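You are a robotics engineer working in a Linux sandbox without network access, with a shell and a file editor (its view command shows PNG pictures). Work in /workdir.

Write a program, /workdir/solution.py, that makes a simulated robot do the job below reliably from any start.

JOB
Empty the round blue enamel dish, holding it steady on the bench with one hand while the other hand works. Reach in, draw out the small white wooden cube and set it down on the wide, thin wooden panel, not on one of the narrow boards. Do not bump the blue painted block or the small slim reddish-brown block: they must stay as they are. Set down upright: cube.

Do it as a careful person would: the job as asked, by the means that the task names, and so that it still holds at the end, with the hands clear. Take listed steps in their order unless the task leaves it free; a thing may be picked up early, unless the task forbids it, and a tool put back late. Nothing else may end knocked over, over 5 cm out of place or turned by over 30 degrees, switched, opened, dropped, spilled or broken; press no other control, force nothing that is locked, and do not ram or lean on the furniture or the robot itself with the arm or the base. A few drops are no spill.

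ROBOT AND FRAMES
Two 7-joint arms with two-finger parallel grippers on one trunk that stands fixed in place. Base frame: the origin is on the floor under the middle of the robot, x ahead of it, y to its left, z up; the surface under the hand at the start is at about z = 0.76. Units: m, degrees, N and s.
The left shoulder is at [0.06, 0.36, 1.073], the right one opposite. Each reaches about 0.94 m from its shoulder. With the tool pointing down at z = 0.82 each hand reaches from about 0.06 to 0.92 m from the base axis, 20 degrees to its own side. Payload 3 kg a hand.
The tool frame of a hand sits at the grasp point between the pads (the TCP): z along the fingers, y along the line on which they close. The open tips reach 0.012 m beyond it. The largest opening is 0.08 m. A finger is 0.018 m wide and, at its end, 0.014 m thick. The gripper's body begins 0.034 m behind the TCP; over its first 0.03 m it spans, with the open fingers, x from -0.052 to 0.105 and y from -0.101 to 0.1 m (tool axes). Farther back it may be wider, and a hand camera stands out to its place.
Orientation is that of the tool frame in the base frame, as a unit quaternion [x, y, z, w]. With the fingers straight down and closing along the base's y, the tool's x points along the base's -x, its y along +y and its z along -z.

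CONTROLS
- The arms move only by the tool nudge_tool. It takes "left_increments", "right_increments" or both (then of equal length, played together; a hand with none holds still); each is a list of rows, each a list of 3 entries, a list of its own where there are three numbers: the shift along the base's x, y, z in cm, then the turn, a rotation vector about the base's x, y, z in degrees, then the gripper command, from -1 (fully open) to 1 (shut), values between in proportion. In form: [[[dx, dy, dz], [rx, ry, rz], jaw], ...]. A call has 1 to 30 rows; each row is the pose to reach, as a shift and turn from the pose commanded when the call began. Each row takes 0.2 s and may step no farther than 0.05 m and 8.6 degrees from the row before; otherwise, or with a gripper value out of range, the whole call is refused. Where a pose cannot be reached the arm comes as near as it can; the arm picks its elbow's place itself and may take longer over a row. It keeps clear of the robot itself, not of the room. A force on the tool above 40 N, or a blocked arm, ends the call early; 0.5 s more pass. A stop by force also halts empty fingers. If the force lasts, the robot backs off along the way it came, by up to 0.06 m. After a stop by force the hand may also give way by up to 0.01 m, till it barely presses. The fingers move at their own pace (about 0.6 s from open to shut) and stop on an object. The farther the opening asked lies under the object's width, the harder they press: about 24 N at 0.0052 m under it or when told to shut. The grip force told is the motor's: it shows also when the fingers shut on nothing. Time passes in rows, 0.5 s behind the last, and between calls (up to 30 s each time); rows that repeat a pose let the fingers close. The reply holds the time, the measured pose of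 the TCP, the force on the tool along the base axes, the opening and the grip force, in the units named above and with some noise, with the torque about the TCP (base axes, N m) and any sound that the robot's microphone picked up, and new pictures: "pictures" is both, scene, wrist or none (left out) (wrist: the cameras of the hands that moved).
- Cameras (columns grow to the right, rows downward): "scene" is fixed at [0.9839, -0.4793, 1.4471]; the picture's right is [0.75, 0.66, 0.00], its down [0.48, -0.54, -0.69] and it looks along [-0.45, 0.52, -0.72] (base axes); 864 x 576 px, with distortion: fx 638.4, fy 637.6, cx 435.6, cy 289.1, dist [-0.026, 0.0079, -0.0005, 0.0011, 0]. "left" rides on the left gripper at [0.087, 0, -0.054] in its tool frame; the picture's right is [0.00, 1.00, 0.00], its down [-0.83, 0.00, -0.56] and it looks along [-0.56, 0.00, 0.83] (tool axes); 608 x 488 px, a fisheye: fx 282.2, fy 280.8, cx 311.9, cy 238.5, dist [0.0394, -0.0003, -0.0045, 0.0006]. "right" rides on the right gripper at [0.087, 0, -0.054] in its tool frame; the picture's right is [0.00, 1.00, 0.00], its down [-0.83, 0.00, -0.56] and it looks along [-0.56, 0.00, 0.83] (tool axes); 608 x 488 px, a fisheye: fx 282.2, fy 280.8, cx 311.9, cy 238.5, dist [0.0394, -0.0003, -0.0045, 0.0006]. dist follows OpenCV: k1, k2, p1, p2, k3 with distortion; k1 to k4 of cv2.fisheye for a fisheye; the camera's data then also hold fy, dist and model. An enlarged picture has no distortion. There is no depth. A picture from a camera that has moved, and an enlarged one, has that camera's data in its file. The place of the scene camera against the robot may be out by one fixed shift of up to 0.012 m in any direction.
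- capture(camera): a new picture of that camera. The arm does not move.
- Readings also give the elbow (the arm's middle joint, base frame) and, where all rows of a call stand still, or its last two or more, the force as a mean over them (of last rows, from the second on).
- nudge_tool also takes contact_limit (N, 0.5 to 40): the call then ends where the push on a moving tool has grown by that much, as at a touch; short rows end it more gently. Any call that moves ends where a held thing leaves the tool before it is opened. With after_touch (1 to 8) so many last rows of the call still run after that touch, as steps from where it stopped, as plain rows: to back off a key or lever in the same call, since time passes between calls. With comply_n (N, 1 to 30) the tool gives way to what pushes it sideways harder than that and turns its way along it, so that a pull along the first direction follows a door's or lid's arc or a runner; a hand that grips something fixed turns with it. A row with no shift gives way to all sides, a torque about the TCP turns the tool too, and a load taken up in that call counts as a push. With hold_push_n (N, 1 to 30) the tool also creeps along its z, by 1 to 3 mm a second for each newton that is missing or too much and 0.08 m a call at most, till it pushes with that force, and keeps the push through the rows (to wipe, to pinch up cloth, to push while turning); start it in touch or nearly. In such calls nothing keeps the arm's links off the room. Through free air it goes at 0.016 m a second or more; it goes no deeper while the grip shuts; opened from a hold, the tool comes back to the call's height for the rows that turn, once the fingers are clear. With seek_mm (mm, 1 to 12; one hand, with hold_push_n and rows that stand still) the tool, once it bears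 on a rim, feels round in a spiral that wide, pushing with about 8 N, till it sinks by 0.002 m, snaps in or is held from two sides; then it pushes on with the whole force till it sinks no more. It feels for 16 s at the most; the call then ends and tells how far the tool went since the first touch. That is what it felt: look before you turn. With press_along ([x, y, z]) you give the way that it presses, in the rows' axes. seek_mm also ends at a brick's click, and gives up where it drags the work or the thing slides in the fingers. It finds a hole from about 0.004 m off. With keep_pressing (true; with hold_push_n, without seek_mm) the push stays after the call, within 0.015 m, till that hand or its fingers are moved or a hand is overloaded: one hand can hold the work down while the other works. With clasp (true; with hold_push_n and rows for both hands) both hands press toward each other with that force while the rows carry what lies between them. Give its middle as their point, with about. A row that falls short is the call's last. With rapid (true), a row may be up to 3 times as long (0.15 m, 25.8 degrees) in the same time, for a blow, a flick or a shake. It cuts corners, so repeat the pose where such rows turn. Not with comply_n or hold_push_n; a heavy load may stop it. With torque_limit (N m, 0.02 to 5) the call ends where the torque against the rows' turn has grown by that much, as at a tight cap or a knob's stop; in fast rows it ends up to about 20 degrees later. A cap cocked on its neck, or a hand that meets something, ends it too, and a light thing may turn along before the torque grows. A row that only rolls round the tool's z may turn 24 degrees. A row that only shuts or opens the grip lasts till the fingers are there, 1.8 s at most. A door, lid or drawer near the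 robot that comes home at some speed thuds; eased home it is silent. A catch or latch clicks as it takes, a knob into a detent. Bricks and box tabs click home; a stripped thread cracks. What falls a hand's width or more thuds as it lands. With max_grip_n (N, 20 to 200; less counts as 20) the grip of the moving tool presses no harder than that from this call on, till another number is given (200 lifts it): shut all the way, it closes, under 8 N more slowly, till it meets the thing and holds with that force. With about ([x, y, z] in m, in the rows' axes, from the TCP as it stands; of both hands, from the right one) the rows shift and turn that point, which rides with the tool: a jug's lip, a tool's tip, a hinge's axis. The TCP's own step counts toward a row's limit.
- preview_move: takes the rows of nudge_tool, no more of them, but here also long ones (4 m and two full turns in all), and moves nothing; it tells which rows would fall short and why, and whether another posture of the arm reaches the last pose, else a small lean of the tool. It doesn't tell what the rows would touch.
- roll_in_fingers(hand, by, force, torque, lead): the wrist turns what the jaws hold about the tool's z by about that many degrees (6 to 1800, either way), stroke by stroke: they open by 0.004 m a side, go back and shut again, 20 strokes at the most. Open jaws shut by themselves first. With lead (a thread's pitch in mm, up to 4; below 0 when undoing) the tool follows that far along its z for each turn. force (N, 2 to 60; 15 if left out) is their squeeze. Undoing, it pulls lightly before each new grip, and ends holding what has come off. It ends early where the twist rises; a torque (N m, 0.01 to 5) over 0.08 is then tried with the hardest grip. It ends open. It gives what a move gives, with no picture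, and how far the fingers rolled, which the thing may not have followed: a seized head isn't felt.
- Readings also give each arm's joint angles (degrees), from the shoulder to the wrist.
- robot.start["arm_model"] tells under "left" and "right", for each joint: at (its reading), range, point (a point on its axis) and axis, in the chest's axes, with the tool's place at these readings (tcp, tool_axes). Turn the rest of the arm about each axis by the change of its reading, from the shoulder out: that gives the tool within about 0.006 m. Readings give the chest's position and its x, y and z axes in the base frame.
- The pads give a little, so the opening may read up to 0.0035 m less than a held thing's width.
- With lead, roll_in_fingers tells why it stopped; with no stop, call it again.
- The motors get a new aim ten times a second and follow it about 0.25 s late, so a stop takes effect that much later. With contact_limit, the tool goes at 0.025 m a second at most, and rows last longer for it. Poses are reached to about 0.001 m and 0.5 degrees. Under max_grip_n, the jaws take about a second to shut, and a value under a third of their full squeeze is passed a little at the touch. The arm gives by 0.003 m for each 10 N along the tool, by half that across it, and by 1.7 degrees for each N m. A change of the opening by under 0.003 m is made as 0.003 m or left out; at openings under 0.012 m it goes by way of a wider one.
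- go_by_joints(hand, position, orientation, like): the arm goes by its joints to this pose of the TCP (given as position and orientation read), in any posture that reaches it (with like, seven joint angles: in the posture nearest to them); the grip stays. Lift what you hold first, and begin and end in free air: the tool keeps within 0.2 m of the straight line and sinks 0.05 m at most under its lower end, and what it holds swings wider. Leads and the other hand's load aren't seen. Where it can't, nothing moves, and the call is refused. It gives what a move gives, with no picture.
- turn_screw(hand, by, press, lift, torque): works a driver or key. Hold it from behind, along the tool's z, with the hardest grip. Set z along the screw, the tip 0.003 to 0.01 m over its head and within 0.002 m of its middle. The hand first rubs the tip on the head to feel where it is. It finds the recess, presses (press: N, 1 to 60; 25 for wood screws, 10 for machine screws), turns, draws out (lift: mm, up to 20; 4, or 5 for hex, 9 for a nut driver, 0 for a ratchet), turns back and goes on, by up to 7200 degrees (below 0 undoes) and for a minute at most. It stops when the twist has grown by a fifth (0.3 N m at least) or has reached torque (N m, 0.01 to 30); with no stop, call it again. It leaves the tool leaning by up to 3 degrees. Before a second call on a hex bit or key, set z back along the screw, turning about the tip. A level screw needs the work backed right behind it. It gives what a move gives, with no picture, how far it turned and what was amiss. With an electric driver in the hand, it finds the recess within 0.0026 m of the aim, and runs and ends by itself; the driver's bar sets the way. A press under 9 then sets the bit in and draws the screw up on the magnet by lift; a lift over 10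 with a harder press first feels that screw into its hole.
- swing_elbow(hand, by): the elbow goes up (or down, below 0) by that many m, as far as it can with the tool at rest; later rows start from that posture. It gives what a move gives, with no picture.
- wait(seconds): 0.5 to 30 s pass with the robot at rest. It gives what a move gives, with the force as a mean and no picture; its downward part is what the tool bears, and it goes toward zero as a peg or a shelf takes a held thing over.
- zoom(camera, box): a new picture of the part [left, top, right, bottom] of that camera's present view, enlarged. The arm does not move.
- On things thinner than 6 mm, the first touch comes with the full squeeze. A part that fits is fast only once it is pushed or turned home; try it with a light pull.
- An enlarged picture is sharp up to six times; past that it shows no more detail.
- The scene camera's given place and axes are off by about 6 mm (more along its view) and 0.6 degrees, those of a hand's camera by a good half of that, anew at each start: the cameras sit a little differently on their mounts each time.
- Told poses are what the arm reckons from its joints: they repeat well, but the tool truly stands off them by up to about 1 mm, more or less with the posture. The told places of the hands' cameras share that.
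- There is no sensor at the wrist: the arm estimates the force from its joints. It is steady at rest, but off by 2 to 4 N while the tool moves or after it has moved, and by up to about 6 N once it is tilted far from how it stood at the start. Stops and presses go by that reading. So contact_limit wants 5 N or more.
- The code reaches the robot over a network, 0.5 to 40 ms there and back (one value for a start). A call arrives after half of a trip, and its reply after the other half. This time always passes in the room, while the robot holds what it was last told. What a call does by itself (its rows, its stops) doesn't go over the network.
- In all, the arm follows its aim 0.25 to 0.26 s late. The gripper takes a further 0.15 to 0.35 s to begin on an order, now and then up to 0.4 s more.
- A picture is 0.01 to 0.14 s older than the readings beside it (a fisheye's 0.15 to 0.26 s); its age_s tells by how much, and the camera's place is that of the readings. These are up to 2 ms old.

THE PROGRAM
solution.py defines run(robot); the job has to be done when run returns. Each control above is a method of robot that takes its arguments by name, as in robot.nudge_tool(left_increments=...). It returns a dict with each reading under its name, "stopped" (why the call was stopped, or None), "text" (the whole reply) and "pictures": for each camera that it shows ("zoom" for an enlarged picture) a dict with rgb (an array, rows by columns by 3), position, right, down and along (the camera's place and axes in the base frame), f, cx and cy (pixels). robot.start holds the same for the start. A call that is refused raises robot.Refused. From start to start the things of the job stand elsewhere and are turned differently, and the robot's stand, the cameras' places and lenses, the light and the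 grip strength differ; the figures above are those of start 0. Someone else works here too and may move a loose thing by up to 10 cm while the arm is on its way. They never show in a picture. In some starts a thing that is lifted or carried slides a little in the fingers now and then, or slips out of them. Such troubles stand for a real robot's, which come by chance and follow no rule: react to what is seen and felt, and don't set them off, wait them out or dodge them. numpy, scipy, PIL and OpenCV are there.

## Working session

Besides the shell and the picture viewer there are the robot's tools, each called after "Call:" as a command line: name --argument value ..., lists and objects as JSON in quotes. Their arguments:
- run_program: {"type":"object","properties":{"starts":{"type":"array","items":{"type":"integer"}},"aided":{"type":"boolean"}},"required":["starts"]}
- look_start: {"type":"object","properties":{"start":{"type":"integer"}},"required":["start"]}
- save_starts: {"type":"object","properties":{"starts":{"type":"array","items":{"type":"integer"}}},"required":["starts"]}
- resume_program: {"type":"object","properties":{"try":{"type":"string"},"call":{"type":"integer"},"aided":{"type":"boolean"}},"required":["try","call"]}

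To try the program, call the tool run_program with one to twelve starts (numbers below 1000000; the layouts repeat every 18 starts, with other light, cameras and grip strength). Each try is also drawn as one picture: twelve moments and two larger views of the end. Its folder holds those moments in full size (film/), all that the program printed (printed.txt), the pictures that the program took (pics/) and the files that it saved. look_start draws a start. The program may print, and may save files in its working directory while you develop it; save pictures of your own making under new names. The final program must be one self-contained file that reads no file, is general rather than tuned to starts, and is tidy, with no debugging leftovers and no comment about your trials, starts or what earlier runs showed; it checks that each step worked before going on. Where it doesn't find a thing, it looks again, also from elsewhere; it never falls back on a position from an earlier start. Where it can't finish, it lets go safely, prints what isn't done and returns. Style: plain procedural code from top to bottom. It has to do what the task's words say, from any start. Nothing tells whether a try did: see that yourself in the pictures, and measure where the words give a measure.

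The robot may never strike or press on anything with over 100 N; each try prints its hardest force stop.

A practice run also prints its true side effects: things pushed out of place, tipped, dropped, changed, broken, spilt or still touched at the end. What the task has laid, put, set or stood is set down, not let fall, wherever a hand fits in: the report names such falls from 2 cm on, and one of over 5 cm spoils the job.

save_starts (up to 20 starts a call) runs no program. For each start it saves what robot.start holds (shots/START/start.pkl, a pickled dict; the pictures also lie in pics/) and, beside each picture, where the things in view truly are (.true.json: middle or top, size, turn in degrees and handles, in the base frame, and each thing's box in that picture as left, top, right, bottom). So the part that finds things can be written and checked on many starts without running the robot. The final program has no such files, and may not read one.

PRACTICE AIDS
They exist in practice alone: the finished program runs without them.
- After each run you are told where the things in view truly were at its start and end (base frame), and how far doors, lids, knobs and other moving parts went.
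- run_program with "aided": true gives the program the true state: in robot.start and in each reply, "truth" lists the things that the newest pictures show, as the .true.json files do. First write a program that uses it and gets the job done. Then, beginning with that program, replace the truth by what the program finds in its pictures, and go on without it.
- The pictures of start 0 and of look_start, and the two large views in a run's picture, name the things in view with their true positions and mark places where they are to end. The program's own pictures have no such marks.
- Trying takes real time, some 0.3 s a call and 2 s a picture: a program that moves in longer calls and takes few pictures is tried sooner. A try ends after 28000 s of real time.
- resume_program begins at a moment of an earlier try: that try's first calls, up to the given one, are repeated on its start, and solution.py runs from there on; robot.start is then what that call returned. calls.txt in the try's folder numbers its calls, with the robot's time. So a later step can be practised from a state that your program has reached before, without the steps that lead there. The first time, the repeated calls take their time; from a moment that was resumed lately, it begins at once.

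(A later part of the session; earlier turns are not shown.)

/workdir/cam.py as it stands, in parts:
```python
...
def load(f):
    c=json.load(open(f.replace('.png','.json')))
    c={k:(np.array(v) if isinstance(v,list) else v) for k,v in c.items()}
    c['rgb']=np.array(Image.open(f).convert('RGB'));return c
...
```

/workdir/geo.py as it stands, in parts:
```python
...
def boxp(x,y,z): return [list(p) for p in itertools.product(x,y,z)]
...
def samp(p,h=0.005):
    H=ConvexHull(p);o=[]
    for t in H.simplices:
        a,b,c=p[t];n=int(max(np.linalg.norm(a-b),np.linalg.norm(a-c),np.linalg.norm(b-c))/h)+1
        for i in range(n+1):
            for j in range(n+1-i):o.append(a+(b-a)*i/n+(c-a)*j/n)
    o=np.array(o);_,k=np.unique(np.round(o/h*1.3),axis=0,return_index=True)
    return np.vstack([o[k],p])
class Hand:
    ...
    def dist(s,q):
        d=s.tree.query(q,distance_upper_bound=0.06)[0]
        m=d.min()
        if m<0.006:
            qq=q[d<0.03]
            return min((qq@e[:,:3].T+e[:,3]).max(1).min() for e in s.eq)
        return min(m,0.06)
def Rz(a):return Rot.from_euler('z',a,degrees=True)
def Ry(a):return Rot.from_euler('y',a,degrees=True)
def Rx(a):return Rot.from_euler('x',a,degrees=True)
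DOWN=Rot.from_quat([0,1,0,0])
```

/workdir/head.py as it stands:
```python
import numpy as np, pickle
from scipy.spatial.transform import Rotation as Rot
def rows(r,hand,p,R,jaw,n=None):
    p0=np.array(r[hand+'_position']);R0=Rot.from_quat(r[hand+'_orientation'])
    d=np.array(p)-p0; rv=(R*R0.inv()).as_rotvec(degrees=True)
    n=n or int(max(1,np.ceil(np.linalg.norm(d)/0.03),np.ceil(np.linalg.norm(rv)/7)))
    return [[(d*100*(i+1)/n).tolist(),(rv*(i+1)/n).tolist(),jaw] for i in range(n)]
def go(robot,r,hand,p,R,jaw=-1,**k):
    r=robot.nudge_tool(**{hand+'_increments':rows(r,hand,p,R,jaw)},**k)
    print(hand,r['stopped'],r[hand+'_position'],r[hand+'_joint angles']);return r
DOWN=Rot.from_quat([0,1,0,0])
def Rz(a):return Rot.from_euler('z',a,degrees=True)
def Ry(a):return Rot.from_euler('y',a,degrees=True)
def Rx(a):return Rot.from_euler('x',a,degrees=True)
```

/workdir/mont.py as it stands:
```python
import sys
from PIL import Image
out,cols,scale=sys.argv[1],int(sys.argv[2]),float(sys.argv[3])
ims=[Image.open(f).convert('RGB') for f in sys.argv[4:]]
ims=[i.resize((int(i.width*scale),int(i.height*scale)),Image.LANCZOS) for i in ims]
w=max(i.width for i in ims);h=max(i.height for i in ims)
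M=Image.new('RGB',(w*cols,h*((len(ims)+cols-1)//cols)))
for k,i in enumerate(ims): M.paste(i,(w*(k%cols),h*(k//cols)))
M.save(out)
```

Call:
run_program --starts '[11]' --aided true

```text
start 11: the program ran to its end; ended at 29 s after 17 calls; force stops 0; side effects: none; picture: runs/004_start11/film.png
truly, at the start (base frame, m): enamel dish middle [0.498, 0.07, 0.778], turned -90.0 degrees; cube offcut middle [0.499, 0.069, 0.784], turned -90.0 degrees; spare panel top top [0.733, 0.07, 0.778], turned -90.0 degrees; painted offcut middle [0.728, 0.209, 0.793], turned -90.0 degrees; slim offcut middle [0.735, -0.072, 0.788], turned -90.0 degrees; yellow tape lock middle [0.675, -0.195, 0.799], slid to 0.0 (shut 0.0, open 0.01); yellow tape measure middle [0.668, -0.235, 0.795], turned 80.0 degrees; yellow tape hook middle [0.67, -0.223, 0.769], slid to -0.0 (shut 0.0, open 0.554); sanding block middle [0.678, 0.4, 0.775], turned -5.0 degrees; red pencil middle [0.808, -0.28, 0.764], turned -10.0 degrees; spare panel middle [0.733, 0.07, 0.769], turned -89.0 degrees; front nail middle [0.828, 0.415, 0.818], slid to 0.0 (shut 0.0, open 0.029)
truly, at the end (base frame, m): enamel dish middle [0.498, 0.07, 0.778], turned -90.0 degrees; cube offcut middle [0.499, 0.069, 0.784], turned -90.0 degrees; spare panel top top [0.733, 0.07, 0.778], turned -90.0 degrees; painted offcut middle [0.728, 0.209, 0.793], turned -90.0 degrees; slim offcut middle [0.735, -0.072, 0.788], turned -90.0 degrees; spare panel middle [0.733, 0.07, 0.769], turned -89.0 degrees; yellow tape lock middle [0.675, -0.195, 0.799], slid to 0.0 (shut 0.0, open 0.01); yellow tape measure middle [0.668, -0.235, 0.795], turned 80.0 degrees; yellow tape hook middle [0.67,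 -0.223, 0.769], slid to -0.0 (shut 0.0, open 0.554); sundries drawer middle [0.643, 0.09, 0.632], slid to 0.0 (shut 0.0, open 0.32); planed board middle [0.913, 0.07, 0.775], turned -91.0 degrees; red pencil middle [0.808, -0.28, 0.764], turned -10.0 degrees; sanding block middle [0.678, 0.4, 0.775], turned -5.0 degrees
truly, parts that move: yellow tape lock slides from 0 (shut) to 10 (open) mm: 0 at the start, 0 to 0 on the way, 0 at the end; yellow tape hook slides from 0 (shut) to 554 (open) mm: -0 at the start, -0 to -0 on the way, -0 at the end; front nail slides from 0 (shut) to 29 (open) mm: 0 at the start, 0 to 0 on the way, 0 at the end; sundries drawer slides from 0 (shut) to 320 (open) mm: 0 at the start, 0 to 0 on the way, 0 at the end; middle nail slides from 0 (shut) to 29 (open) mm: 0 at the start, 0 to 0 on the way, 0 at the end
left None [0.5499, 0.2495, 0.9995] [5.2, -2.5, 7.5, 132.8, 0.3, 49.8, 12.4]
right None [0.55, -0.0995, 0.9992] [19.3, 5.9, 8.9, 122.3, -1.2, 51.9, 28.7]
left None [0.5503, 0.1596, 0.9999] [10.0, 1.8, 12.3, 127.5, -0.6, 50.8, 22.5]
left None [0.5493, 0.1403, 1.0006] [11.1, 2.9, 13.2, 126.1, -0.9, 51.2, 25.2]
left None [0.5505, 0.1302, 0.9999] [11.6, 3.8, 13.6, 125.0, -1.3, 51.3, 25.9]
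left None [0.5504, 0.1196, 1.0001] [12.1, 4.4, 14.1, 124.3, -0.9, 51.2, 26.6]
left None [0.5493, 0.1099, 1.0] [12.8, 5.1, 14.5, 123.4, -1.8, 51.7, 28.2]
left None [0.5504, 0.1057, 0.9995] [13.0, 5.6, 14.6, 122.9, -1.6, 51.6, 28.5]
left None [0.5509, 0.2485, 1.0002] [5.4, -2.5, 7.5, 132.7, -0.1, 49.8, 13.3]
left None [0.5485, 0.2506, 1.0001] [9.0, -1.1, -7.4, 134.3, 49.2, 57.3, -120.1]
right None [0.5503, 0.0001, 1.0002] [10.5, 10.0, 21.2, 123.6, 54.6, 37.9, -101.1]
left None [0.6075, 0.1, 0.9998] [16.9, 11.4, 0.9, 119.6, 53.8, 49.3, -108.9]
left None [0.6066, 0.0604, 1.0] [19.1, 13.2, 2.9, 117.7, 54.4, 46.4, -106.0]
left None [0.6071, 0.0401, 0.9997] [20.3, 14.5, 3.7, 115.9, 53.6, 45.8, -103.9]
left None [0.6075, 0.0301, 0.9999] [20.8, 15.2, 4.1, 115.1, 53.4, 45.2, -103.0]
left stopped in row 1 (left hand): the force on the tool changed by as much as was asked (hand on the other arm); the commanded pose now lies on the row's line, as far along as the tool got [0.6073, 0.0257, 1.0001] [21.2, 15.3, 4.4, 114.9, 53.5, 44.3, -102.6]
time_s: 28.8
left_position: [0.6073, 0.0257, 1.0001]
left_orientation: [0.665, 0.665, -0.24, 0.242]
left_wrist_force: [-0.9, 0.4, -0.3]
left_wrist_torque: [-0.18, -0.35, 0.11]
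left_finger_gap: 0.0158
left_grip_force: 0.1
left_joint angles: [21.2, 15.3, 4.4, 114.9, 53.5, 44.3, -102.6]
left_elbow: [0.2103, 0.295, 1.356]
right_position: [0.5508, -0.0019, 1.0011]
right_orientation: [-0.663, 0.666, 0.241, 0.242]
right_wrist_force: [0.7, 0.1, 1.1]
right_wrist_torque: [-0.09, 0.18, 0.32]
right_finger_gap: 0.0797
right_grip_force: 0.1
right_joint angles: [10.4, 9.8, 21.1, 123.8, 54.5, 37.8, -100.8]
right_elbow: [0.182, -0.307, 1.371]
left joints allow a turn about the tool's z of: [110.0, -220.0]
chest position: [0.0, -0.0, 1.0731]
chest axes: [[1.0, 0.0, 0.0], [0.0, 1.0, 0.0], [0.0, 0.0, 1.0]]
stopped in row 1 (left hand): the force on the tool changed by as much as was asked (hand on the other arm); the commanded pose now lies on the row's line, as far along as the tool got
```

```bash
cd /workdir; ls runs/004_start11/pics; python3 mont.py pics/a.png 1 1.5 runs/004_start11/pics/017_scene.png
```

```text
000_left.json
000_left.png
000_right.json
000_right.png
000_scene.json
000_scene.png
021_scene.json
021_scene.pngTraceback (most recent call last):
  File "/workdir/mont.py", line 4, in <module>
    ims=[Image.open(f).convert('RGB') for f in sys.argv[4:]]
         ~~~~~~~~~~^^^
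    fp = builtins.open(filename, "rb")
FileNotFoundError: [Errno 2] No such file or directory: 'runs/004_start11/pics/017_scene.png'
```

View /workdir/pics/a.png

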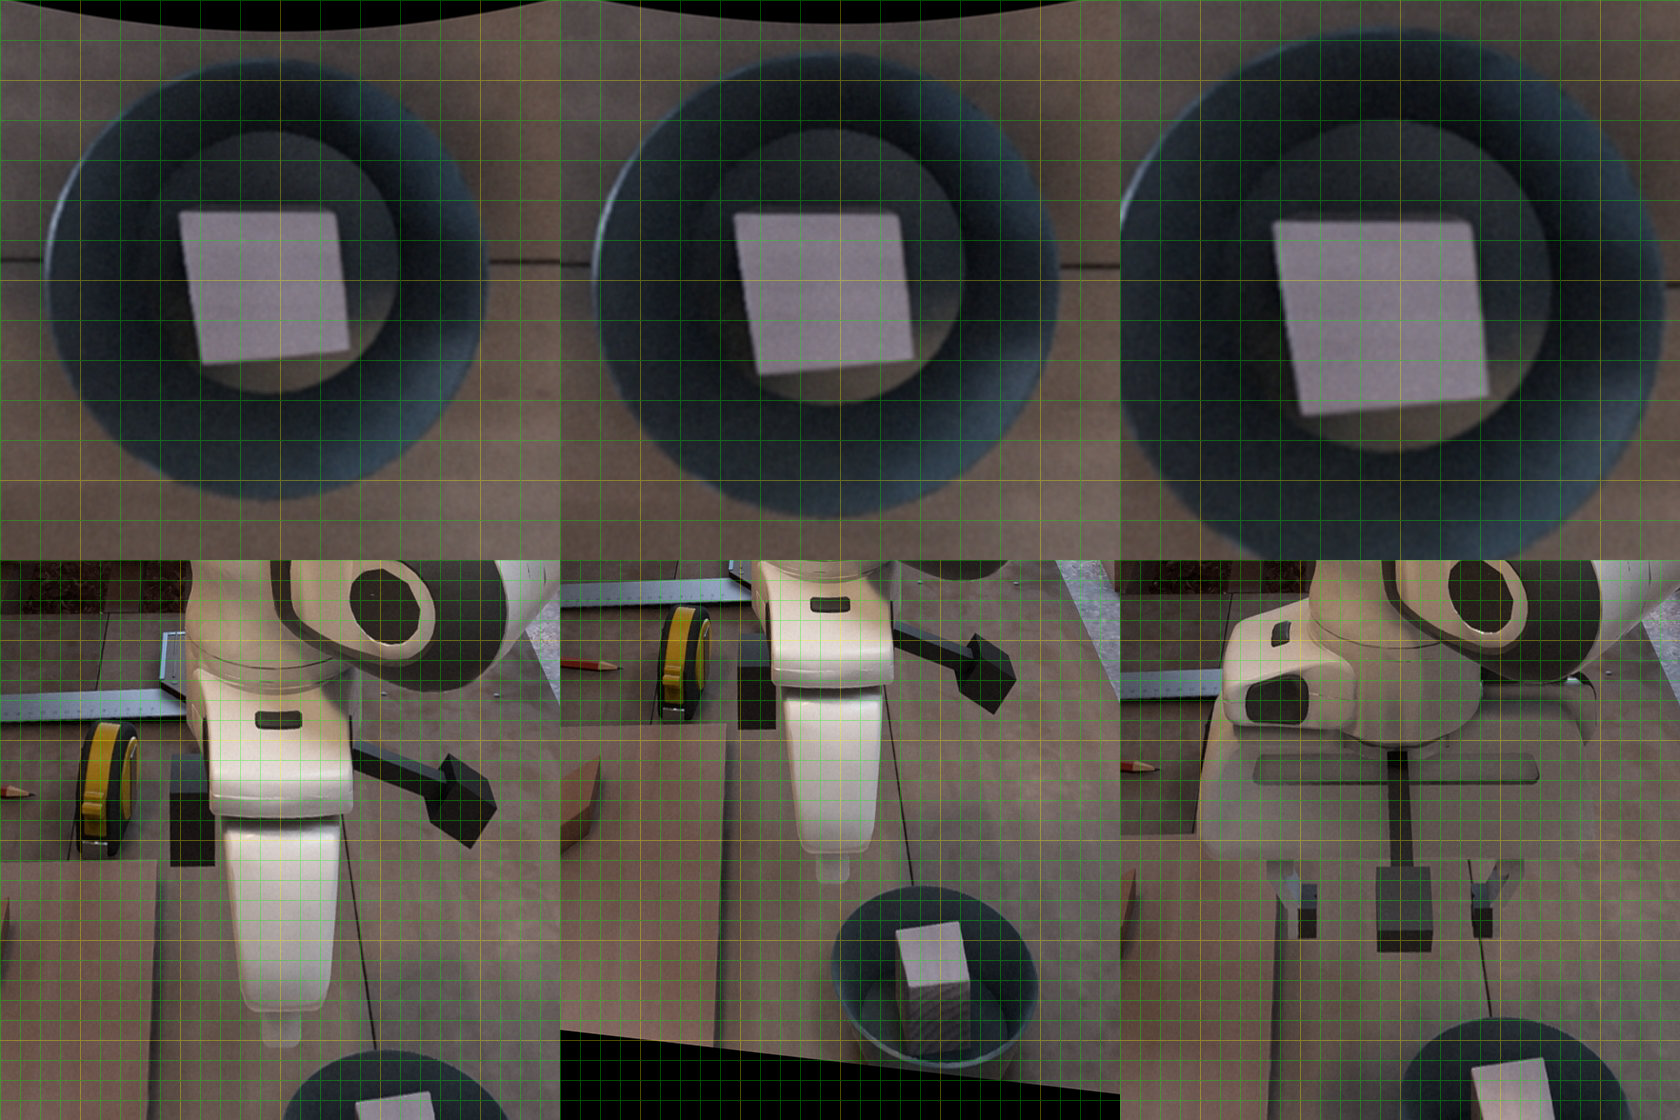

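View /workdir/runs/004_start11/pics/021_scene.png

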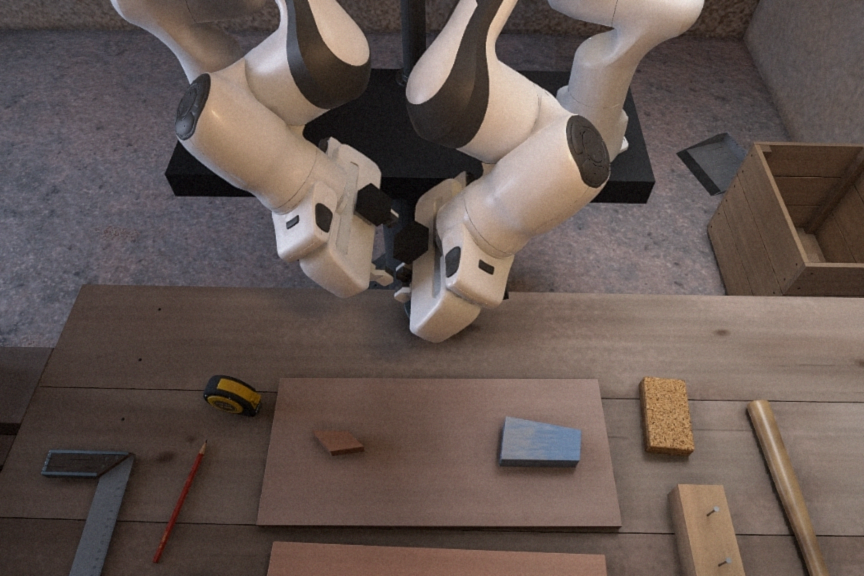

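```bash
cd /workdir; cat > opt2.py <<'E'
from geo import *
from scipy.optimize import differential_evolution
import sys
A=Hand(0.054);B=Hand(0.005);B2=Hand(0.016)
cube=samp(np.array(boxp((-.02,.02),(-.02,.02),(.764,.804))))
def env(pts):
    r=np.hypot(pts[:,0],pts[:,1]); 
    return min(pts[:,2].min()-0.76, np.hypot(np.maximum(r-0.059,0),np.maximum(pts[:,2]-0.796,0)).min())
def pose(v):
    g,off,zc,psi,al,be=v
    Ra=Ry(g)*DOWN; pa=np.array([off,0,zc])
    Rb=Rz(psi)*Rx(-al)*Ry(be)*DOWN
    low=Rb.apply(np.array(boxp((-.009,.009),(0,),(.012,))));low=low[low[:,2].argmin()]
    D=0.009;b=np.radians(max(abs(be),20))
    s=np.sign(be)*D*(np.tan(b)-1/np.tan(b))/2
    pb=Rz(psi).apply([-s,0.057-D*np.tan(np.radians(al)),0.796-D])-low
    return Ra,pa,Rb,pb
def f(v,show=False):
    Ra,pa,Rb,pb=pose(v)
    qb=Rb.apply(B.pts)+pb
    d=A.dist(Ra.inv().apply(qb-pa))
    ea=env(Ra.apply(A.body)+pa);eb=env(Rb.apply(B.body)+pb)
    dc=B2.dist(Rb.inv().apply(cube-pb))
    if show:print(np.round(v,3).tolist(),'hands %.3f envA %.3f envB %.3f cube %.3f'%(d,ea,eb,dc),np.round(pb,4),flush=True)
    return -(d-3*max(0,0.007-ea)-3*max(0,0.007-eb)-3*max(0,0.004-dc))
if __name__=='__main__':
  for g in map(float,sys.argv[1:]):
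    for pb,bb in ((((-90,0),(30,75)),((-90,0),(-50,-20)))if g<=0 else (((0,90),(-50,-20)),((0,90),(-75,-30)),((40,130),(20,75)))):
        if g>0 and bb==(-75,-30): pb,bb=(-90+180,180),(30,75)
        if g<=0 and bb[0]<0: pb=(-180,-90)
        r=differential_evolution(f,[(g,g+.01),(-.008,.008),(.79,.797),pb,(0,22),bb],popsize=7,maxiter=30,seed=1,polish=False)
        f(r.x,True)
E
export OMP_NUM_THREADS=1 OPENBLAS_NUM_THREADS=1; (python3 opt2.py -10 -20 -27 -33 -38 > o1.txt &  python3 opt2.py 30 40 50 > o2.txt; wait); cat o1.txt o2.txt
```

```text
[-9.999, -0.008, 0.797, -23.77, 7.135, 61.682] hands 0.004 envA 0.032 envB 0.007 cube 0.008 [0.0235 0.0525 0.8005]
[-9.993, -0.008, 0.794, -158.248, 0.416, -43.741] hands -0.005 envA 0.029 envB 0.007 cube 0.009 [ 0.0232 -0.0522  0.8019]
[-19.996, -0.008, 0.796, -31.667, 12.531, 62.961] hands 0.011 envA 0.027 envB 0.007 cube 0.008 [0.0305 0.0493 0.8002]
[-19.992, -0.008, 0.796, -158.89, 0.149, -43.389] hands 0.002 envA 0.027 envB 0.008 cube 0.009 [ 0.0226 -0.0524  0.8019]
[-26.992, -0.008, 0.797, -38.551, 14.42, 61.428] hands 0.014 envA 0.024 envB 0.009 cube 0.007 [0.0365 0.0452 0.8002]
[-26.998, -0.008, 0.791, -155.644, 0.054, -43.842] hands 0.007 envA 0.018 envB 0.007 cube 0.008 [ 0.0255 -0.051   0.8019]
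[-32.995, -0.008, 0.797, -42.494, 15.077, 60.616] hands 0.016 envA 0.020 envB 0.009 cube 0.006 [0.0397 0.0425 0.8003]
[-32.994, -0.008, 0.796, -147.276, 6.026, -42.975] hands 0.010 envA 0.019 envB 0.007 cube 0.007 [ 0.033  -0.0473  0.8018]
[-37.993, -0.008, 0.794, -43.206, 11.572, 56.252] hands 0.018 envA 0.009 envB 0.012 cube 0.006 [0.0406 0.0414 0.8009]
[-37.992, -0.008, 0.792, -144.695, 4.793, -43.168] hands 0.013 envA 0.007 envB 0.007 cube 0.007 [ 0.035  -0.0456  0.8019]
[30.008, -0.003, 0.791, 3.983, 12.511, -26.54] hands -0.004 envA 0.016 envB 0.031 cube 0.013 [-0.0081  0.0578  0.8014]
[30.001, 0.008, 0.797, 137.881, 16.059, 63.564] hands 0.014 envA 0.022 envB 0.007 cube 0.006 [-0.0389 -0.0432  0.7999]
[30.007, 0.008, 0.797, 129.902, 20.709, 61.463] hands 0.012 envA 0.022 envB 0.007 cube 0.005 [-0.0451 -0.0372  0.7998]
[40.005, 0.007, 0.797, 75.821, 21.171, -41.417] hands 0.008 envA 0.016 envB 0.007 cube 0.013 [-0.0577  0.0122  0.8009]
[40.004, 0.008, 0.795, 129.9, 20.142, 60.116] hands 0.019 envA 0.014 envB 0.009 cube 0.006 [-0.0453 -0.037   0.7999]
[40.001, 0.008, 0.797, 129.732, 20.666, 59.47] hands 0.020 envA 0.016 envB 0.009 cube 0.005 [-0.0455 -0.0368  0.8   ]
[50.007, 0.008, 0.795, 47.659, 6.099, -43.059] hands 0.017 envA 0.007 envB 0.007 cube 0.007 [-0.0441  0.0372  0.8018]
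[50.01, 0.008, 0.796, 122.731, 21.988, 55.817] hands 0.023 envA 0.009 envB 0.009 cube 0.006 [-0.0501 -0.0306  0.8002]
[50.004, 0.008, 0.796, 124.053, 20.531, 54.705] hands 0.023 envA 0.009 envB 0.012 cube 0.006 [-0.0494 -0.0317  0.8004]
```

```bash
cd /workdir; cat > kin.py <<'E'
import pickle, numpy as np
from geo import Rot,Rz,Ry,Rx,DOWN
from scipy.optimize import least_squares
st=pickle.load(open('shots/0/start.pkl','rb'))
AM=st['arm_model'];CH=np.array(st['chest position'])
def fk(hand,q):
    m=AM[hand];R=np.eye(3);t=np.zeros(3);pts=[];axs=[]
    for a,p,ax,qq in zip(m['at'],m['point'],m['axis'],q):
        p=np.array(p);ax=np.array(ax);pts.append(R@p+t+CH);axs.append(R@ax)
        Q=Rot.from_rotvec(ax/np.linalg.norm(ax)*np.radians(qq-a)).as_matrix()
        t=t+R@(p-Q@p);R=R@Q
    return R@np.array(m['tcp'])+t+CH,R@np.array(m['tool_axes']).T,np.array(pts),np.array(axs)
def track(hand,q,p1,R1,n=25):
    lim=np.array(AM[hand]['range']);q=np.array(q,float);p0,R0,_,_=fk(hand,q);R0=Rot.from_matrix(R0);rv=(R1*R0.inv()).as_rotvec()
    for i in range(1,n+1):
        p=p0+(p1-p0)*i/n;R=Rot.from_rotvec(rv*i/n)*R0
        for _ in range(3):
            pc,Rc,pts,axs=fk(hand,q)
            e=np.r_[p-pc,0.3*(R*Rot.from_matrix(Rc).inv()).as_rotvec()]
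            J=np.vstack([np.cross(axs,pc-pts).T,0.3*axs.T])
            w=np.clip(np.minimum(q-lim[:,0],lim[:,1]-q)/25,0.05,1)
            q=np.clip(q+np.degrees(w*(J.T@np.linalg.solve((J*w)@J.T+1e-5*np.eye(6),e))),lim[:,0],lim[:,1])
    pc,Rc,pts,axs=fk(hand,q)
    return q,np.linalg.norm(pc-p1),np.degrees((R1*Rot.from_matrix(Rc).inv()).magnitude()),pts
if __name__=='__main__':
  for d in ([.35,.02],[.436,.02],[.48,-.03],[.5,.07],[.6,-.03],[.6,.06],[.68,-.08]):
    d=np.array(d+[0])
    for name,hand,p,Rs in (('hold near','left',[.034,.047,.8],[Rz(-37)*Rx(-21)*DOWN,Rz(-37)*Rx(-21)*Ry(-57)*Rz(180)*DOWN]),
        ('hold far','left',[-.034,.047,.8],[Rz(37)*Rx(-21)*DOWN,Rz(37)*Rx(-21)*Ry(57)*DOWN]),
        ('cube','right',[0,0,.8],[Rz(-90)*DOWN,Rz(-90)*Ry(45)*DOWN])):
        q=AM[hand]['at']
        if name=='hold near': Rs=[Rz(70)*DOWN,Rz(143)*DOWN,Rs[1]]
        for k,R in enumerate(Rs): q,e,ea,pts=track(hand,q,d+p+[0,0,0.12],R)
        q,e,ea,pts=track(hand,q,d+p,R)
        print(d[:2],name,np.round(q),'err %.3f %.1f'%(e,ea),'wrist',np.round(pts[5]-d,2),'elbow',np.round(pts[3]-d,2))
E
python3 kin.py
```

```text
[0.35 0.02] hold near [-105.  -20.  149.  156.  164.   54.   38.] err 0.010 4.8 wrist [-0.07  0.14  0.98] elbow [-0.2   0.18  1.34]
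[0.35 0.02] hold far [ 42.  24. -13. 143.  74.  68. -11.] err 0.000 0.0 wrist [0.04 0.16 0.98] elbow [-0.13  0.22  1.33]
[0.35 0.02] cube [ 60.  20. -11. 142. 121.  36.  25.] err 0.000 0.0 wrist [-0.04 -0.09  1.  ] elbow [-0.18 -0.23  1.34]
[0.436 0.02 ] hold near [108.  55. -61. 147. 164.  63.  77.] err 0.001 0.2 wrist [-0.12  0.12  0.95] elbow [-0.39  0.05  1.22]
[0.436 0.02 ] hold far [ 21.  30.   1. 130.  63.  67.  -3.] err 0.000 0.0 wrist [0.03 0.17 0.98] elbow [-0.16  0.26  1.31]
[0.436 0.02 ] cube [ 67.  28. -26. 132. 110.  44.  36.] err 0.000 0.0 wrist [-0.05 -0.1   1.  ] elbow [-0.26 -0.2   1.32]
[ 0.48 -0.03] hold near [108.  66. -62. 136. 164.  59.  89.] err 0.001 0.2 wrist [-0.13  0.12  0.94] elbow [-0.45  0.08  1.16]
[ 0.48 -0.03] hold far [  8.  37.  18. 120.  55.  61.   6.] err 0.000 0.0 wrist [0.02 0.18 0.97] elbow [-0.17  0.33  1.28]
[ 0.48 -0.03] cube [ 42.  27. -10. 131.  99.  41.  34.] err 0.000 0.0 wrist [-0.05 -0.09  1.  ] elbow [-0.25 -0.2   1.32]
[0.5  0.07] hold near [104.  76. -65. 144. 164.  77.  92.] err 0.000 0.0 wrist [-0.13  0.12  0.93] elbow [-0.44 -0.03  1.12]
[0.5  0.07] hold far [ 11.  34.   3. 121.  53.  71.  -0.] err 0.000 0.0 wrist [0.03 0.18 0.97] elbow [-0.2   0.24  1.29]
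[0.5  0.07] cube [ 43.  34.  -2. 117.  97.  34.  43.] err 0.000 0.0 wrist [-0.06 -0.1   0.99] elbow [-0.26 -0.27  1.29]
[ 0.6  -0.03] hold near [ 98.  89. -70. 118. 163.  65. 107.] err 0.000 0.0 wrist [-0.14  0.12  0.92] elbow [-0.51  0.07  1.05]
[ 0.6  -0.03] hold far [ 0. 52. 24. 95. 39. 67. 19.] err 0.000 0.0 wrist [0.01 0.2  0.96] elbow [-0.25  0.36  1.21]
[ 0.6  -0.03] cube [ -6.  43.  35. 114.  57.  23.  55.] err 0.000 0.0 wrist [-0.07 -0.11  0.98] elbow [-0.27 -0.31  1.26]
[0.6  0.06] hold near [ 93.  86. -69. 127. 162.  77. 100.] err 0.000 0.0 wrist [-0.14  0.12  0.92] elbow [-0.48 -0.02  1.06]
[0.6  0.06] hold far [ -0.  46.  14. 100.  42.  74.  11.] err 0.000 0.0 wrist [0.02 0.19 0.97] elbow [-0.26  0.28  1.23]
[0.6  0.06] cube [ 13.  45.  24. 104.  65.  25.  58.] err 0.000 0.0 wrist [-0.07 -0.11  0.98] elbow [-0.28 -0.32  1.24]
[ 0.68 -0.08] hold near [ 85.  91. -71.  96. 159.  57. 111.] err 0.000 0.0 wrist [-0.15  0.13  0.91] elbow [-0.52  0.13  1.04]
[ 0.68 -0.08] hold far [ 5. 68. 26. 65. 31. 76. 31.] err 0.000 0.0 wrist [0.01 0.21 0.95] elbow [-0.3   0.38  1.12]
[ 0.68 -0.08] cube [ -4.  47.  26. 101.  49.  34.  61.] err 0.000 0.0 wrist [-0.08 -0.12  0.98] elbow [-0.33 -0.27  1.23]
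```

```bash
cd /workdir; cat head.py > solution.py; cat >> solution.py <<'E'
def T(r,n):
    t=[t for t in r['truth'] if t['name']==n]
    return t[0] if t else None
def show(r,tag):
    print(tag,r['time_s'],r['stopped'],'| dish',*[(t['centre'],t['yaw'],t['tilt']) if t else None for t in (T(r,'enamel dish'),T(r,'cube offcut'))])
    print('    L',r['left_wrist_force'],r['left_finger_gap'],r['left_grip_force'],'R',r['right_wrist_force'],r['right_finger_gap'],r['right_grip_force'])
def go(robot,r,hand,p,R,jaw=-1,**k):
    return robot.nudge_tool(**{hand+'_increments':rows(r,hand,p,R,jaw)},**k)
def J(g):return 1-g/0.04
def run(robot):
    r=robot.start
    c=r['pictures']['scene']
    def zoom(p,w):
        v=p-c['position'];z=v@c['along'];u=c['cx']+c['f']*(v@c['right'])/z;vv=c['cy']+c['f']*(v@c['down'])/z
        try: robot.zoom(camera='scene',box=[int(u-w*1.5),int(vv-w),int(u+w*1.5),int(vv+w)])
        except robot.Refused as e: print(e)
    show(r,'start')
    d=np.array(T(r,'enamel dish')['centre']);d[2]=0
    psi,al,be,D=37,20,57,0.009
    Rb=Rz(psi)*Rx(-al)*Ry(be)*DOWN
    low=Rb.apply([[-.009,0,.012],[.009,0,.012]]);low=low[low[:,2].argmin()]
    b=np.radians(be);s=D*(np.tan(b)-1/np.tan(b))/2
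    pb=Rz(psi).apply([-s,0.057-D*np.tan(np.radians(al)),0.796-D])-low
    Ra=Rz(-90)*Ry(43)*DOWN
    r=go(robot,r,'right',d+[0,-0.2,0.98],Ra,J(0.052))
    r=go(robot,r,'left',d+pb+[0,0.03,0.12],Rb,J(0.018),pictures='both');show(r,'above')
    d=np.array(T(r,'enamel dish')['centre']);d[2]=0
    r=go(robot,r,'left',d+pb+[0,0,0.03],Rb,J(0.018),pictures='both');show(r,'near')
    d=np.array(T(r,'enamel dish')['centre']);d[2]=0
    r=go(robot,r,'left',d+pb+[0,0,0.03],Rb,J(0.018))
    r=go(robot,r,'left',d+pb,Rb,J(0.018),contact_limit=6,pictures='both');show(r,'down')
    r=robot.nudge_tool(left_increments=[[[0,0,0],[0,0,0],1]]*3,max_grip_n=20,pictures='both');show(r,'pinch')
    zoom(d+[0,0,0.8],70)
    q=np.array(T(r,'cube offcut')['centre'])
    pa=q+[0,-0.006,0.010]
    r=go(robot,r,'right',pa+[0,-0.05,0.05],Ra,J(0.052),pictures='both');show(r,'pre')
    q=np.array(T(r,'cube offcut')['centre'])
    pa=q+[0,-0.006,0.010]
    r=go(robot,r,'right',pa,Ra,J(0.052),contact_limit=6,pictures='both');show(r,'at')
    zoom(d+[0,0,0.82],70)
    r=robot.nudge_tool(right_increments=[[[0,0,0],[0,0,0],1]]*3,pictures='both');show(r,'grip')
    r=go(robot,r,'right',pa+[0,-0.022,0.042],Ra,1,pictures='both');show(r,'lift')
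    r=go(robot,r,'right',pa+[0.04,-0.08,0.045],Ra,1,pictures='both');show(r,'out')
    p=np.array(T(robot.start,'spare panel top')['top'])+[-0.045,-0.04,0.03]
    r=go(robot,r,'right',p+[0,-0.006,0.022],Ra,1,pictures='both');show(r,'over')
    r=go(robot,r,'right',p+[0,-0.006,-0.005],Ra,1,contact_limit=6,pictures='both');show(r,'set')
    r=robot.nudge_tool(right_increments=[[[0,0,0],[0,0,0],J(0.06)]]*3);
    r=go(robot,r,'right',p+[0,-0.05,0.1],Ra,J(0.06),pictures='both');show(r,'free')
    r=robot.nudge_tool(left_increments=[[[0,0,0],[0,0,0],J(0.018)]]*3);
    r=go(robot,r,'left',d+pb+[0,0,0.1],Rb,J(0.018),pictures='both');show(r,'end')
E
```

```text
(no output)
```

Call:
run_program --starts '[11]' --aided true

```text
start 11: the program ran to its end; ended at 31 s after 19 calls; force stops 0; side effects: none; picture: runs/005_start11/film.png
truly, at the start (base frame, m): enamel dish middle [0.498, 0.07, 0.778], turned -90.0 degrees; cube offcut middle [0.499, 0.069, 0.784], turned -90.0 degrees; spare panel top top [0.733, 0.07, 0.778], turned -90.0 degrees; painted offcut middle [0.728, 0.209, 0.793], turned -90.0 degrees; slim offcut middle [0.735, -0.072, 0.788], turned -90.0 degrees; yellow tape lock middle [0.675, -0.195, 0.799], slid to 0.0 (shut 0.0, open 0.01); yellow tape measure middle [0.668, -0.235, 0.795], turned 80.0 degrees; yellow tape hook middle [0.67, -0.223, 0.769], slid to -0.0 (shut 0.0, open 0.554); sanding block middle [0.678, 0.4, 0.775], turned -5.0 degrees; red pencil middle [0.808, -0.28, 0.764], turned -10.0 degrees; spare panel middle [0.733, 0.07, 0.769], turned -89.0 degrees; front nail middle [0.828, 0.415, 0.818], slid to 0.0 (shut 0.0, open 0.029)
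truly, at the end (base frame, m): enamel dish middle [0.497, 0.069, 0.778], turned -92.0 degrees; cube offcut middle [0.689, 0.032, 0.798], turned -90.0 degrees; spare panel top top [0.733, 0.07, 0.778], turned -90.0 degrees; painted offcut middle [0.728, 0.209, 0.793], turned -90.0 degrees; slim offcut middle [0.735, -0.072, 0.788], turned -90.0 degrees; spare panel middle [0.733, 0.07, 0.769], turned -89.0 degrees; yellow tape lock middle [0.675, -0.195, 0.799], slid to 0.0 (shut 0.0, open 0.01); yellow tape measure middle [0.668, -0.235, 0.795], turned 80.0 degrees; yellow tape hook middle [0.67, -0.223, 0.769], slid to -0.0 (shut 0.0, open 0.554); planed board middle [0.913, 0.07, 0.775], turned -91.0 degrees; sundries drawer middle [0.643, 0.09, 0.632], slid to 0.0 (shut 0.0, open 0.32); red pencil middle [0.808, -0.28, 0.764], turned -10.0 degrees; felt waxing block middle [0.933, -0.23, 0.774], turned -80.0 degrees; sanding block middle [0.678, 0.4, 0.775], turned -5.0 degrees; rough board middle [1.033, 0.08, 0.775], turned -88.0 degrees; small try square middle [0.893, -0.42, 0.765], turned 0.0 degrees
truly, parts that move: yellow tape lock slides from 0 (shut) to 10 (open) mm: 0 at the start, 0 to 0 on the way, 0 at the end; yellow tape hook slides from 0 (shut) to 554 (open) mm: -0 at the start, -0 to -0 on the way, -0 at the end; front nail slides from 0 (shut) to 29 (open) mm: 0 at the start, 0 to 0 on the way, 0 at the end; sundries drawer slides from 0 (shut) to 320 (open) mm: 0 at the start, 0 to 0 on the way, 0 at the end
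start 0.0 None | dish ([0.498, 0.07, 0.778], -90.0, 0) ([0.499, 0.069, 0.784], -90.0, 0)
    L [0.0, 0.0, 0.0] 0.08 0.0 R [0.0, 0.0, 0.0] 0.08 0.0
above 5.9 None | dish ([0.498, 0.07, 0.778], -90.0, 0) ([0.499, 0.069, 0.784], -90.0, 0)
    L [-1.5, 2.2, -3.0] 0.0183 0.1 R [-0.6, -0.3, 1.5] 0.0521 0.1
near 7.3 None | dish ([0.498, 0.07, 0.778], -90.0, 0) ([0.499, 0.069, 0.784], -90.0, 0)
    L [-3.4, 1.0, -1.9] 0.0183 0.0 R [1.1, -0.2, 2.4] 0.0521 0.1
down 9.7 None | dish ([0.498, 0.07, 0.778], -90.0, 0) ([0.499, 0.069, 0.784], -90.0, 0)
    L [-2.5, 3.6, -2.9] 0.0183 0.1 R [2.1, -0.2, 1.9] 0.0521 0.1
pinch 12.2 None | dish ([0.497, 0.069, 0.778], -92.0, 0) ([0.498, 0.069, 0.784], -91.0, 0)
    L [-1.9, 3.5, -2.3] 0.0025 21.9 R [2.1, -0.2, 1.8] 0.0521 0.0
pre 14.2 None | dish ([0.497, 0.069, 0.778], -92.0, 0) ([0.498, 0.068, 0.784], -91.0, 0)
    L [-3.0, 2.5, -2.1] 0.0025 21.9 R [0.1, -1.6, 3.0] 0.0521 0.0
at 17.6 None | dish ([0.497, 0.069, 0.778], -92.0, 0) ([0.498, 0.069, 0.784], -91.0, 0)
    L [-3.1, 2.9, -2.0] 0.0025 22.2 R [0.6, -1.6, 1.5] 0.0521 0.1
grip 19.2 None | dish ([0.497, 0.069, 0.778], -92.0, 0) ([0.499, 0.069, 0.784], -90.0, 0)
    L [-2.9, 3.0, -1.9] 0.0025 21.1 R [0.6, -1.6, 1.3] 0.0394 36.1
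lift 20.1 None | dish ([0.497, 0.069, 0.778], -92.0, 0) ([0.5, 0.048, 0.827], -90.0, 0)
    L [-3.0, 2.8, -2.4] 0.0025 21.6 R [1.9, -0.8, -0.3] 0.0394 35.8
out 21.3 None | dish ([0.497, 0.069, 0.778], -92.0, 0) ([0.538, -0.01, 0.83], -90.0, 0)
    L [-3.1, 2.8, -2.3] 0.0025 22.2 R [1.8, 0.7, -0.1] 0.0394 35.7
over 23.0 None | dish ([0.497, 0.069, 0.778], -92.0, 0) ([0.69, 0.031, 0.82], -90.0, 0)
    L [-2.4, 2.3, -2.1] 0.0025 21.6 R [-0.9, -1.6, -0.1] 0.0394 36.5
set 24.9 stopped in row 1 (right hand): the force on the tool changed by as much as was asked; the commanded pose now lies on the row's line, as far along as the tool got | dish ([0.497, 0.069, 0.778], -92.0, 0) ([0.689, 0.032, 0.798], -90.0, 0)
    L [-2.2, 1.9, -2.6] 0.0025 22.1 R [1.2, -0.1, 2.8] 0.0394 35.7
free 27.7 None | dish ([0.497, 0.069, 0.778], -92.0, 0) ([0.689, 0.032, 0.798], -90.0, 0)
    L [-2.4, 2.0, -1.7] 0.0025 21.6 R [1.2, -0.4, 0.5] 0.0605 0.1
end 30.9 None | dish ([0.497, 0.069, 0.778], -92.0, 0) ([0.689, 0.032, 0.798], -90.0, 0)
    L [-0.3, 1.7, -2.4] 0.0177 0.1 R [1.2, -1.0, 0.4] 0.0605 0.0
```

```bash
cd /workdir; P=runs/005_start11/pics; ls $P/*.png | xargs -n1 basename | tr '\n' ' '; python3 mont.py pics/a.png 3 0.75 $(ls $P/*zoom.png) $P/015_scene.png $P/002_left.png $P/003_left.png $P/006_left.png $P/008_right.png $P/009_right.png $P/014_right.png
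```

```text
000_left.png 000_right.png 000_scene.png 002_left.png 002_scene.png 003_left.png 003_scene.png 005_left.png 005_scene.png 006_left.png 006_scene.png 007_zoom.png 008_right.png 008_scene.png 009_right.png 009_scene.png 010_zoom.png 011_right.png 011_scene.png 012_right.png 012_scene.png 013_right.png 013_scene.png 014_right.png 014_scene.png 015_right.png 015_scene.png 017_right.png 017_scene.png 019_left.png 019_scene.png 
```

View /workdir/pics/a.png

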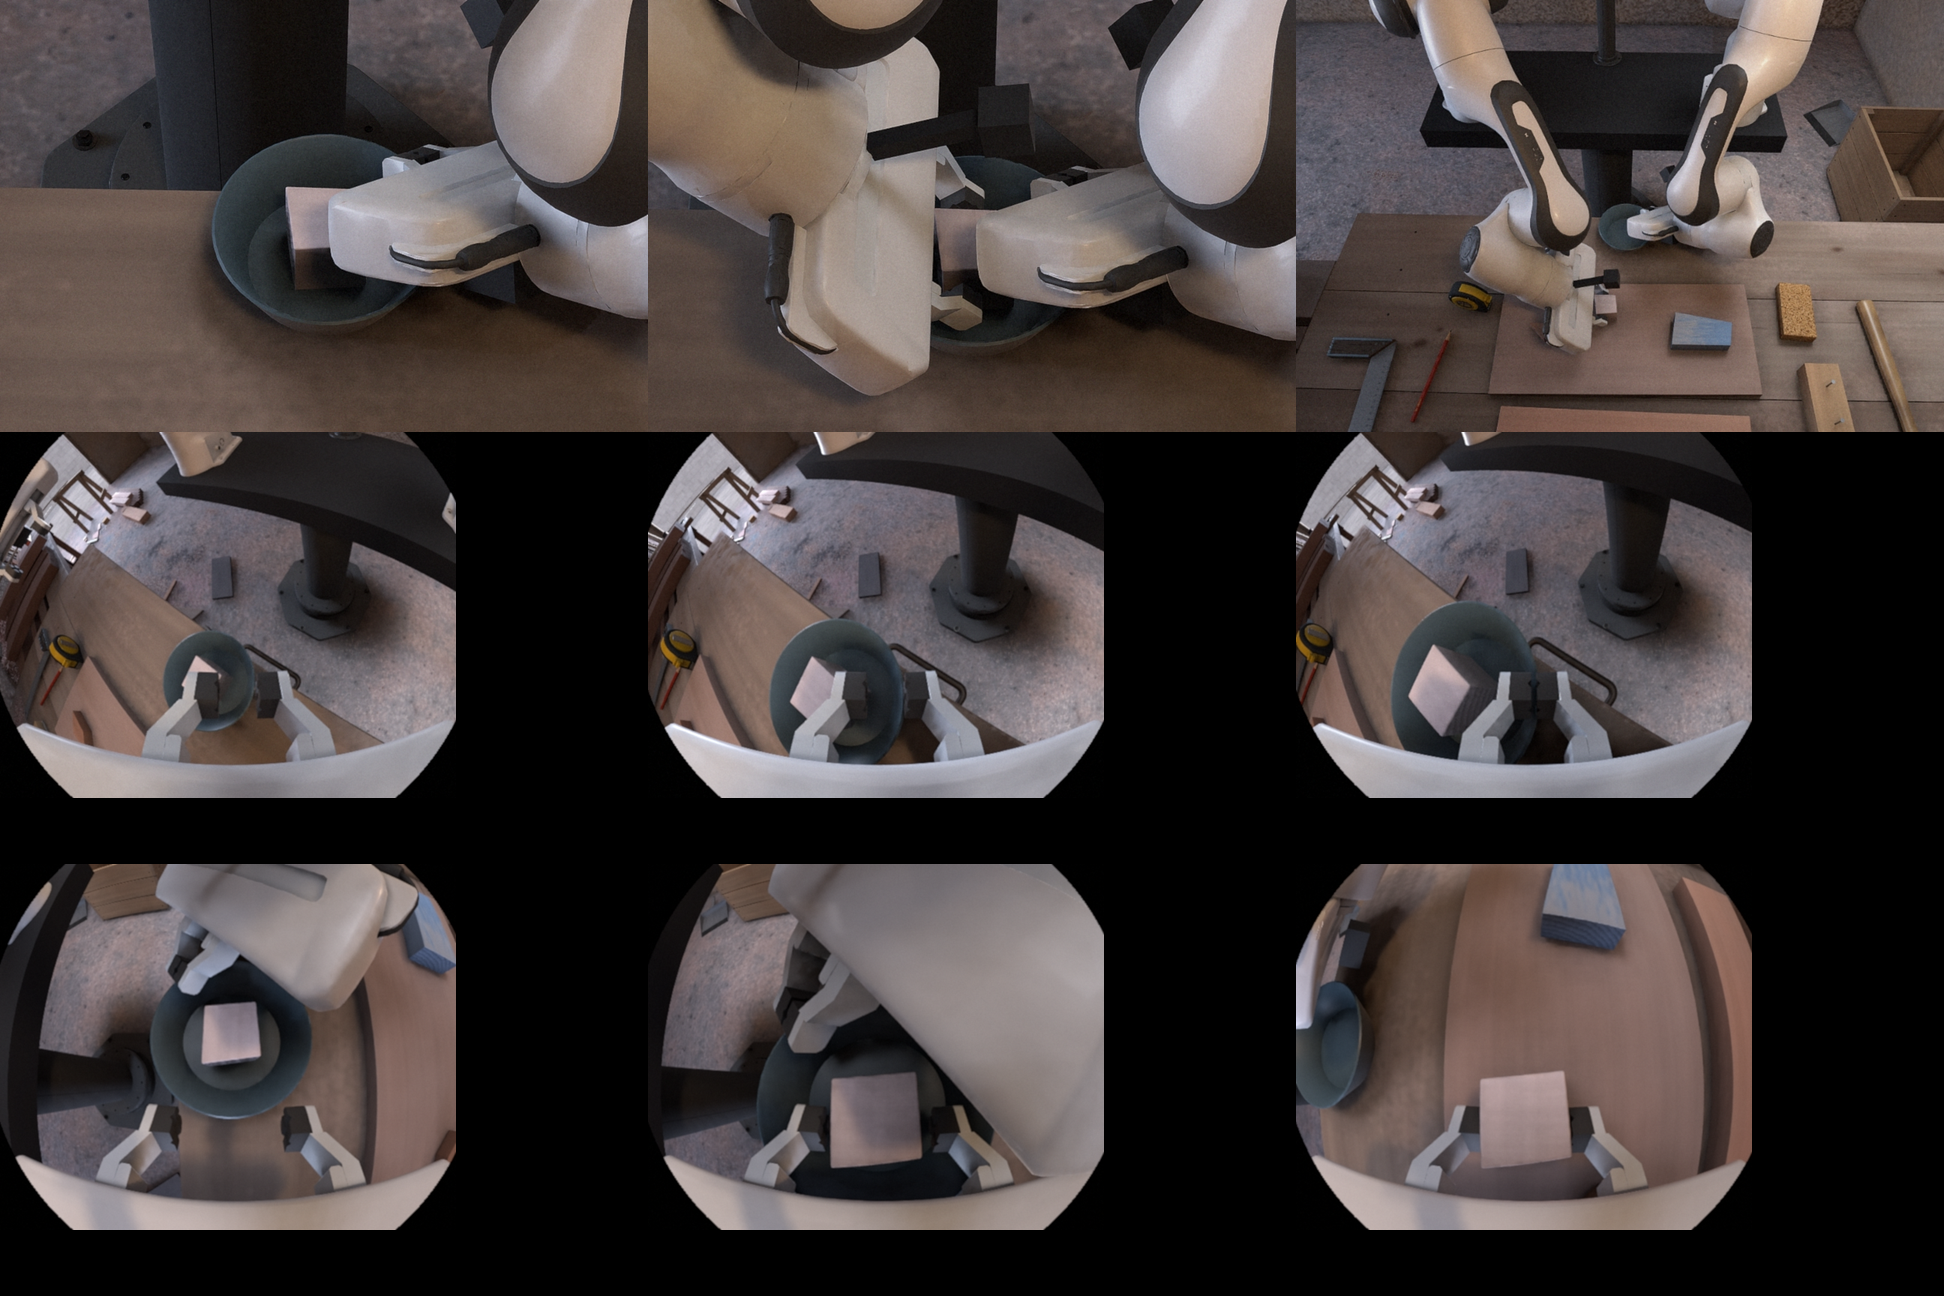

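```bash
cd /workdir; python3 - <<'E'
s=open('solution.py').read()
s=s.replace("def show(r,tag):\n","def show(r,tag):\n    def print(*a):\n        open('log.txt','a').write(' '.join(map(str,a))+'\\n')\n")
s=s.replace("for t in (T(r,'enamel dish'),T(r,'cube offcut'))","for t in (T(r,'enamel dish'),T(r,'cube offcut'),T(r,'painted offcut'),T(r,'slim offcut'))")
s=s.replace("'R',r['right_wrist_force']","'R',r['right_position'],r['right_wrist_force']")
s=s.replace("    zoom(d+[0,0,0.8],70)\n","").replace("    zoom(d+[0,0,0.82],70)\n","")
open('solution.py','w').write(s)
E
```

```text
(no output)
```

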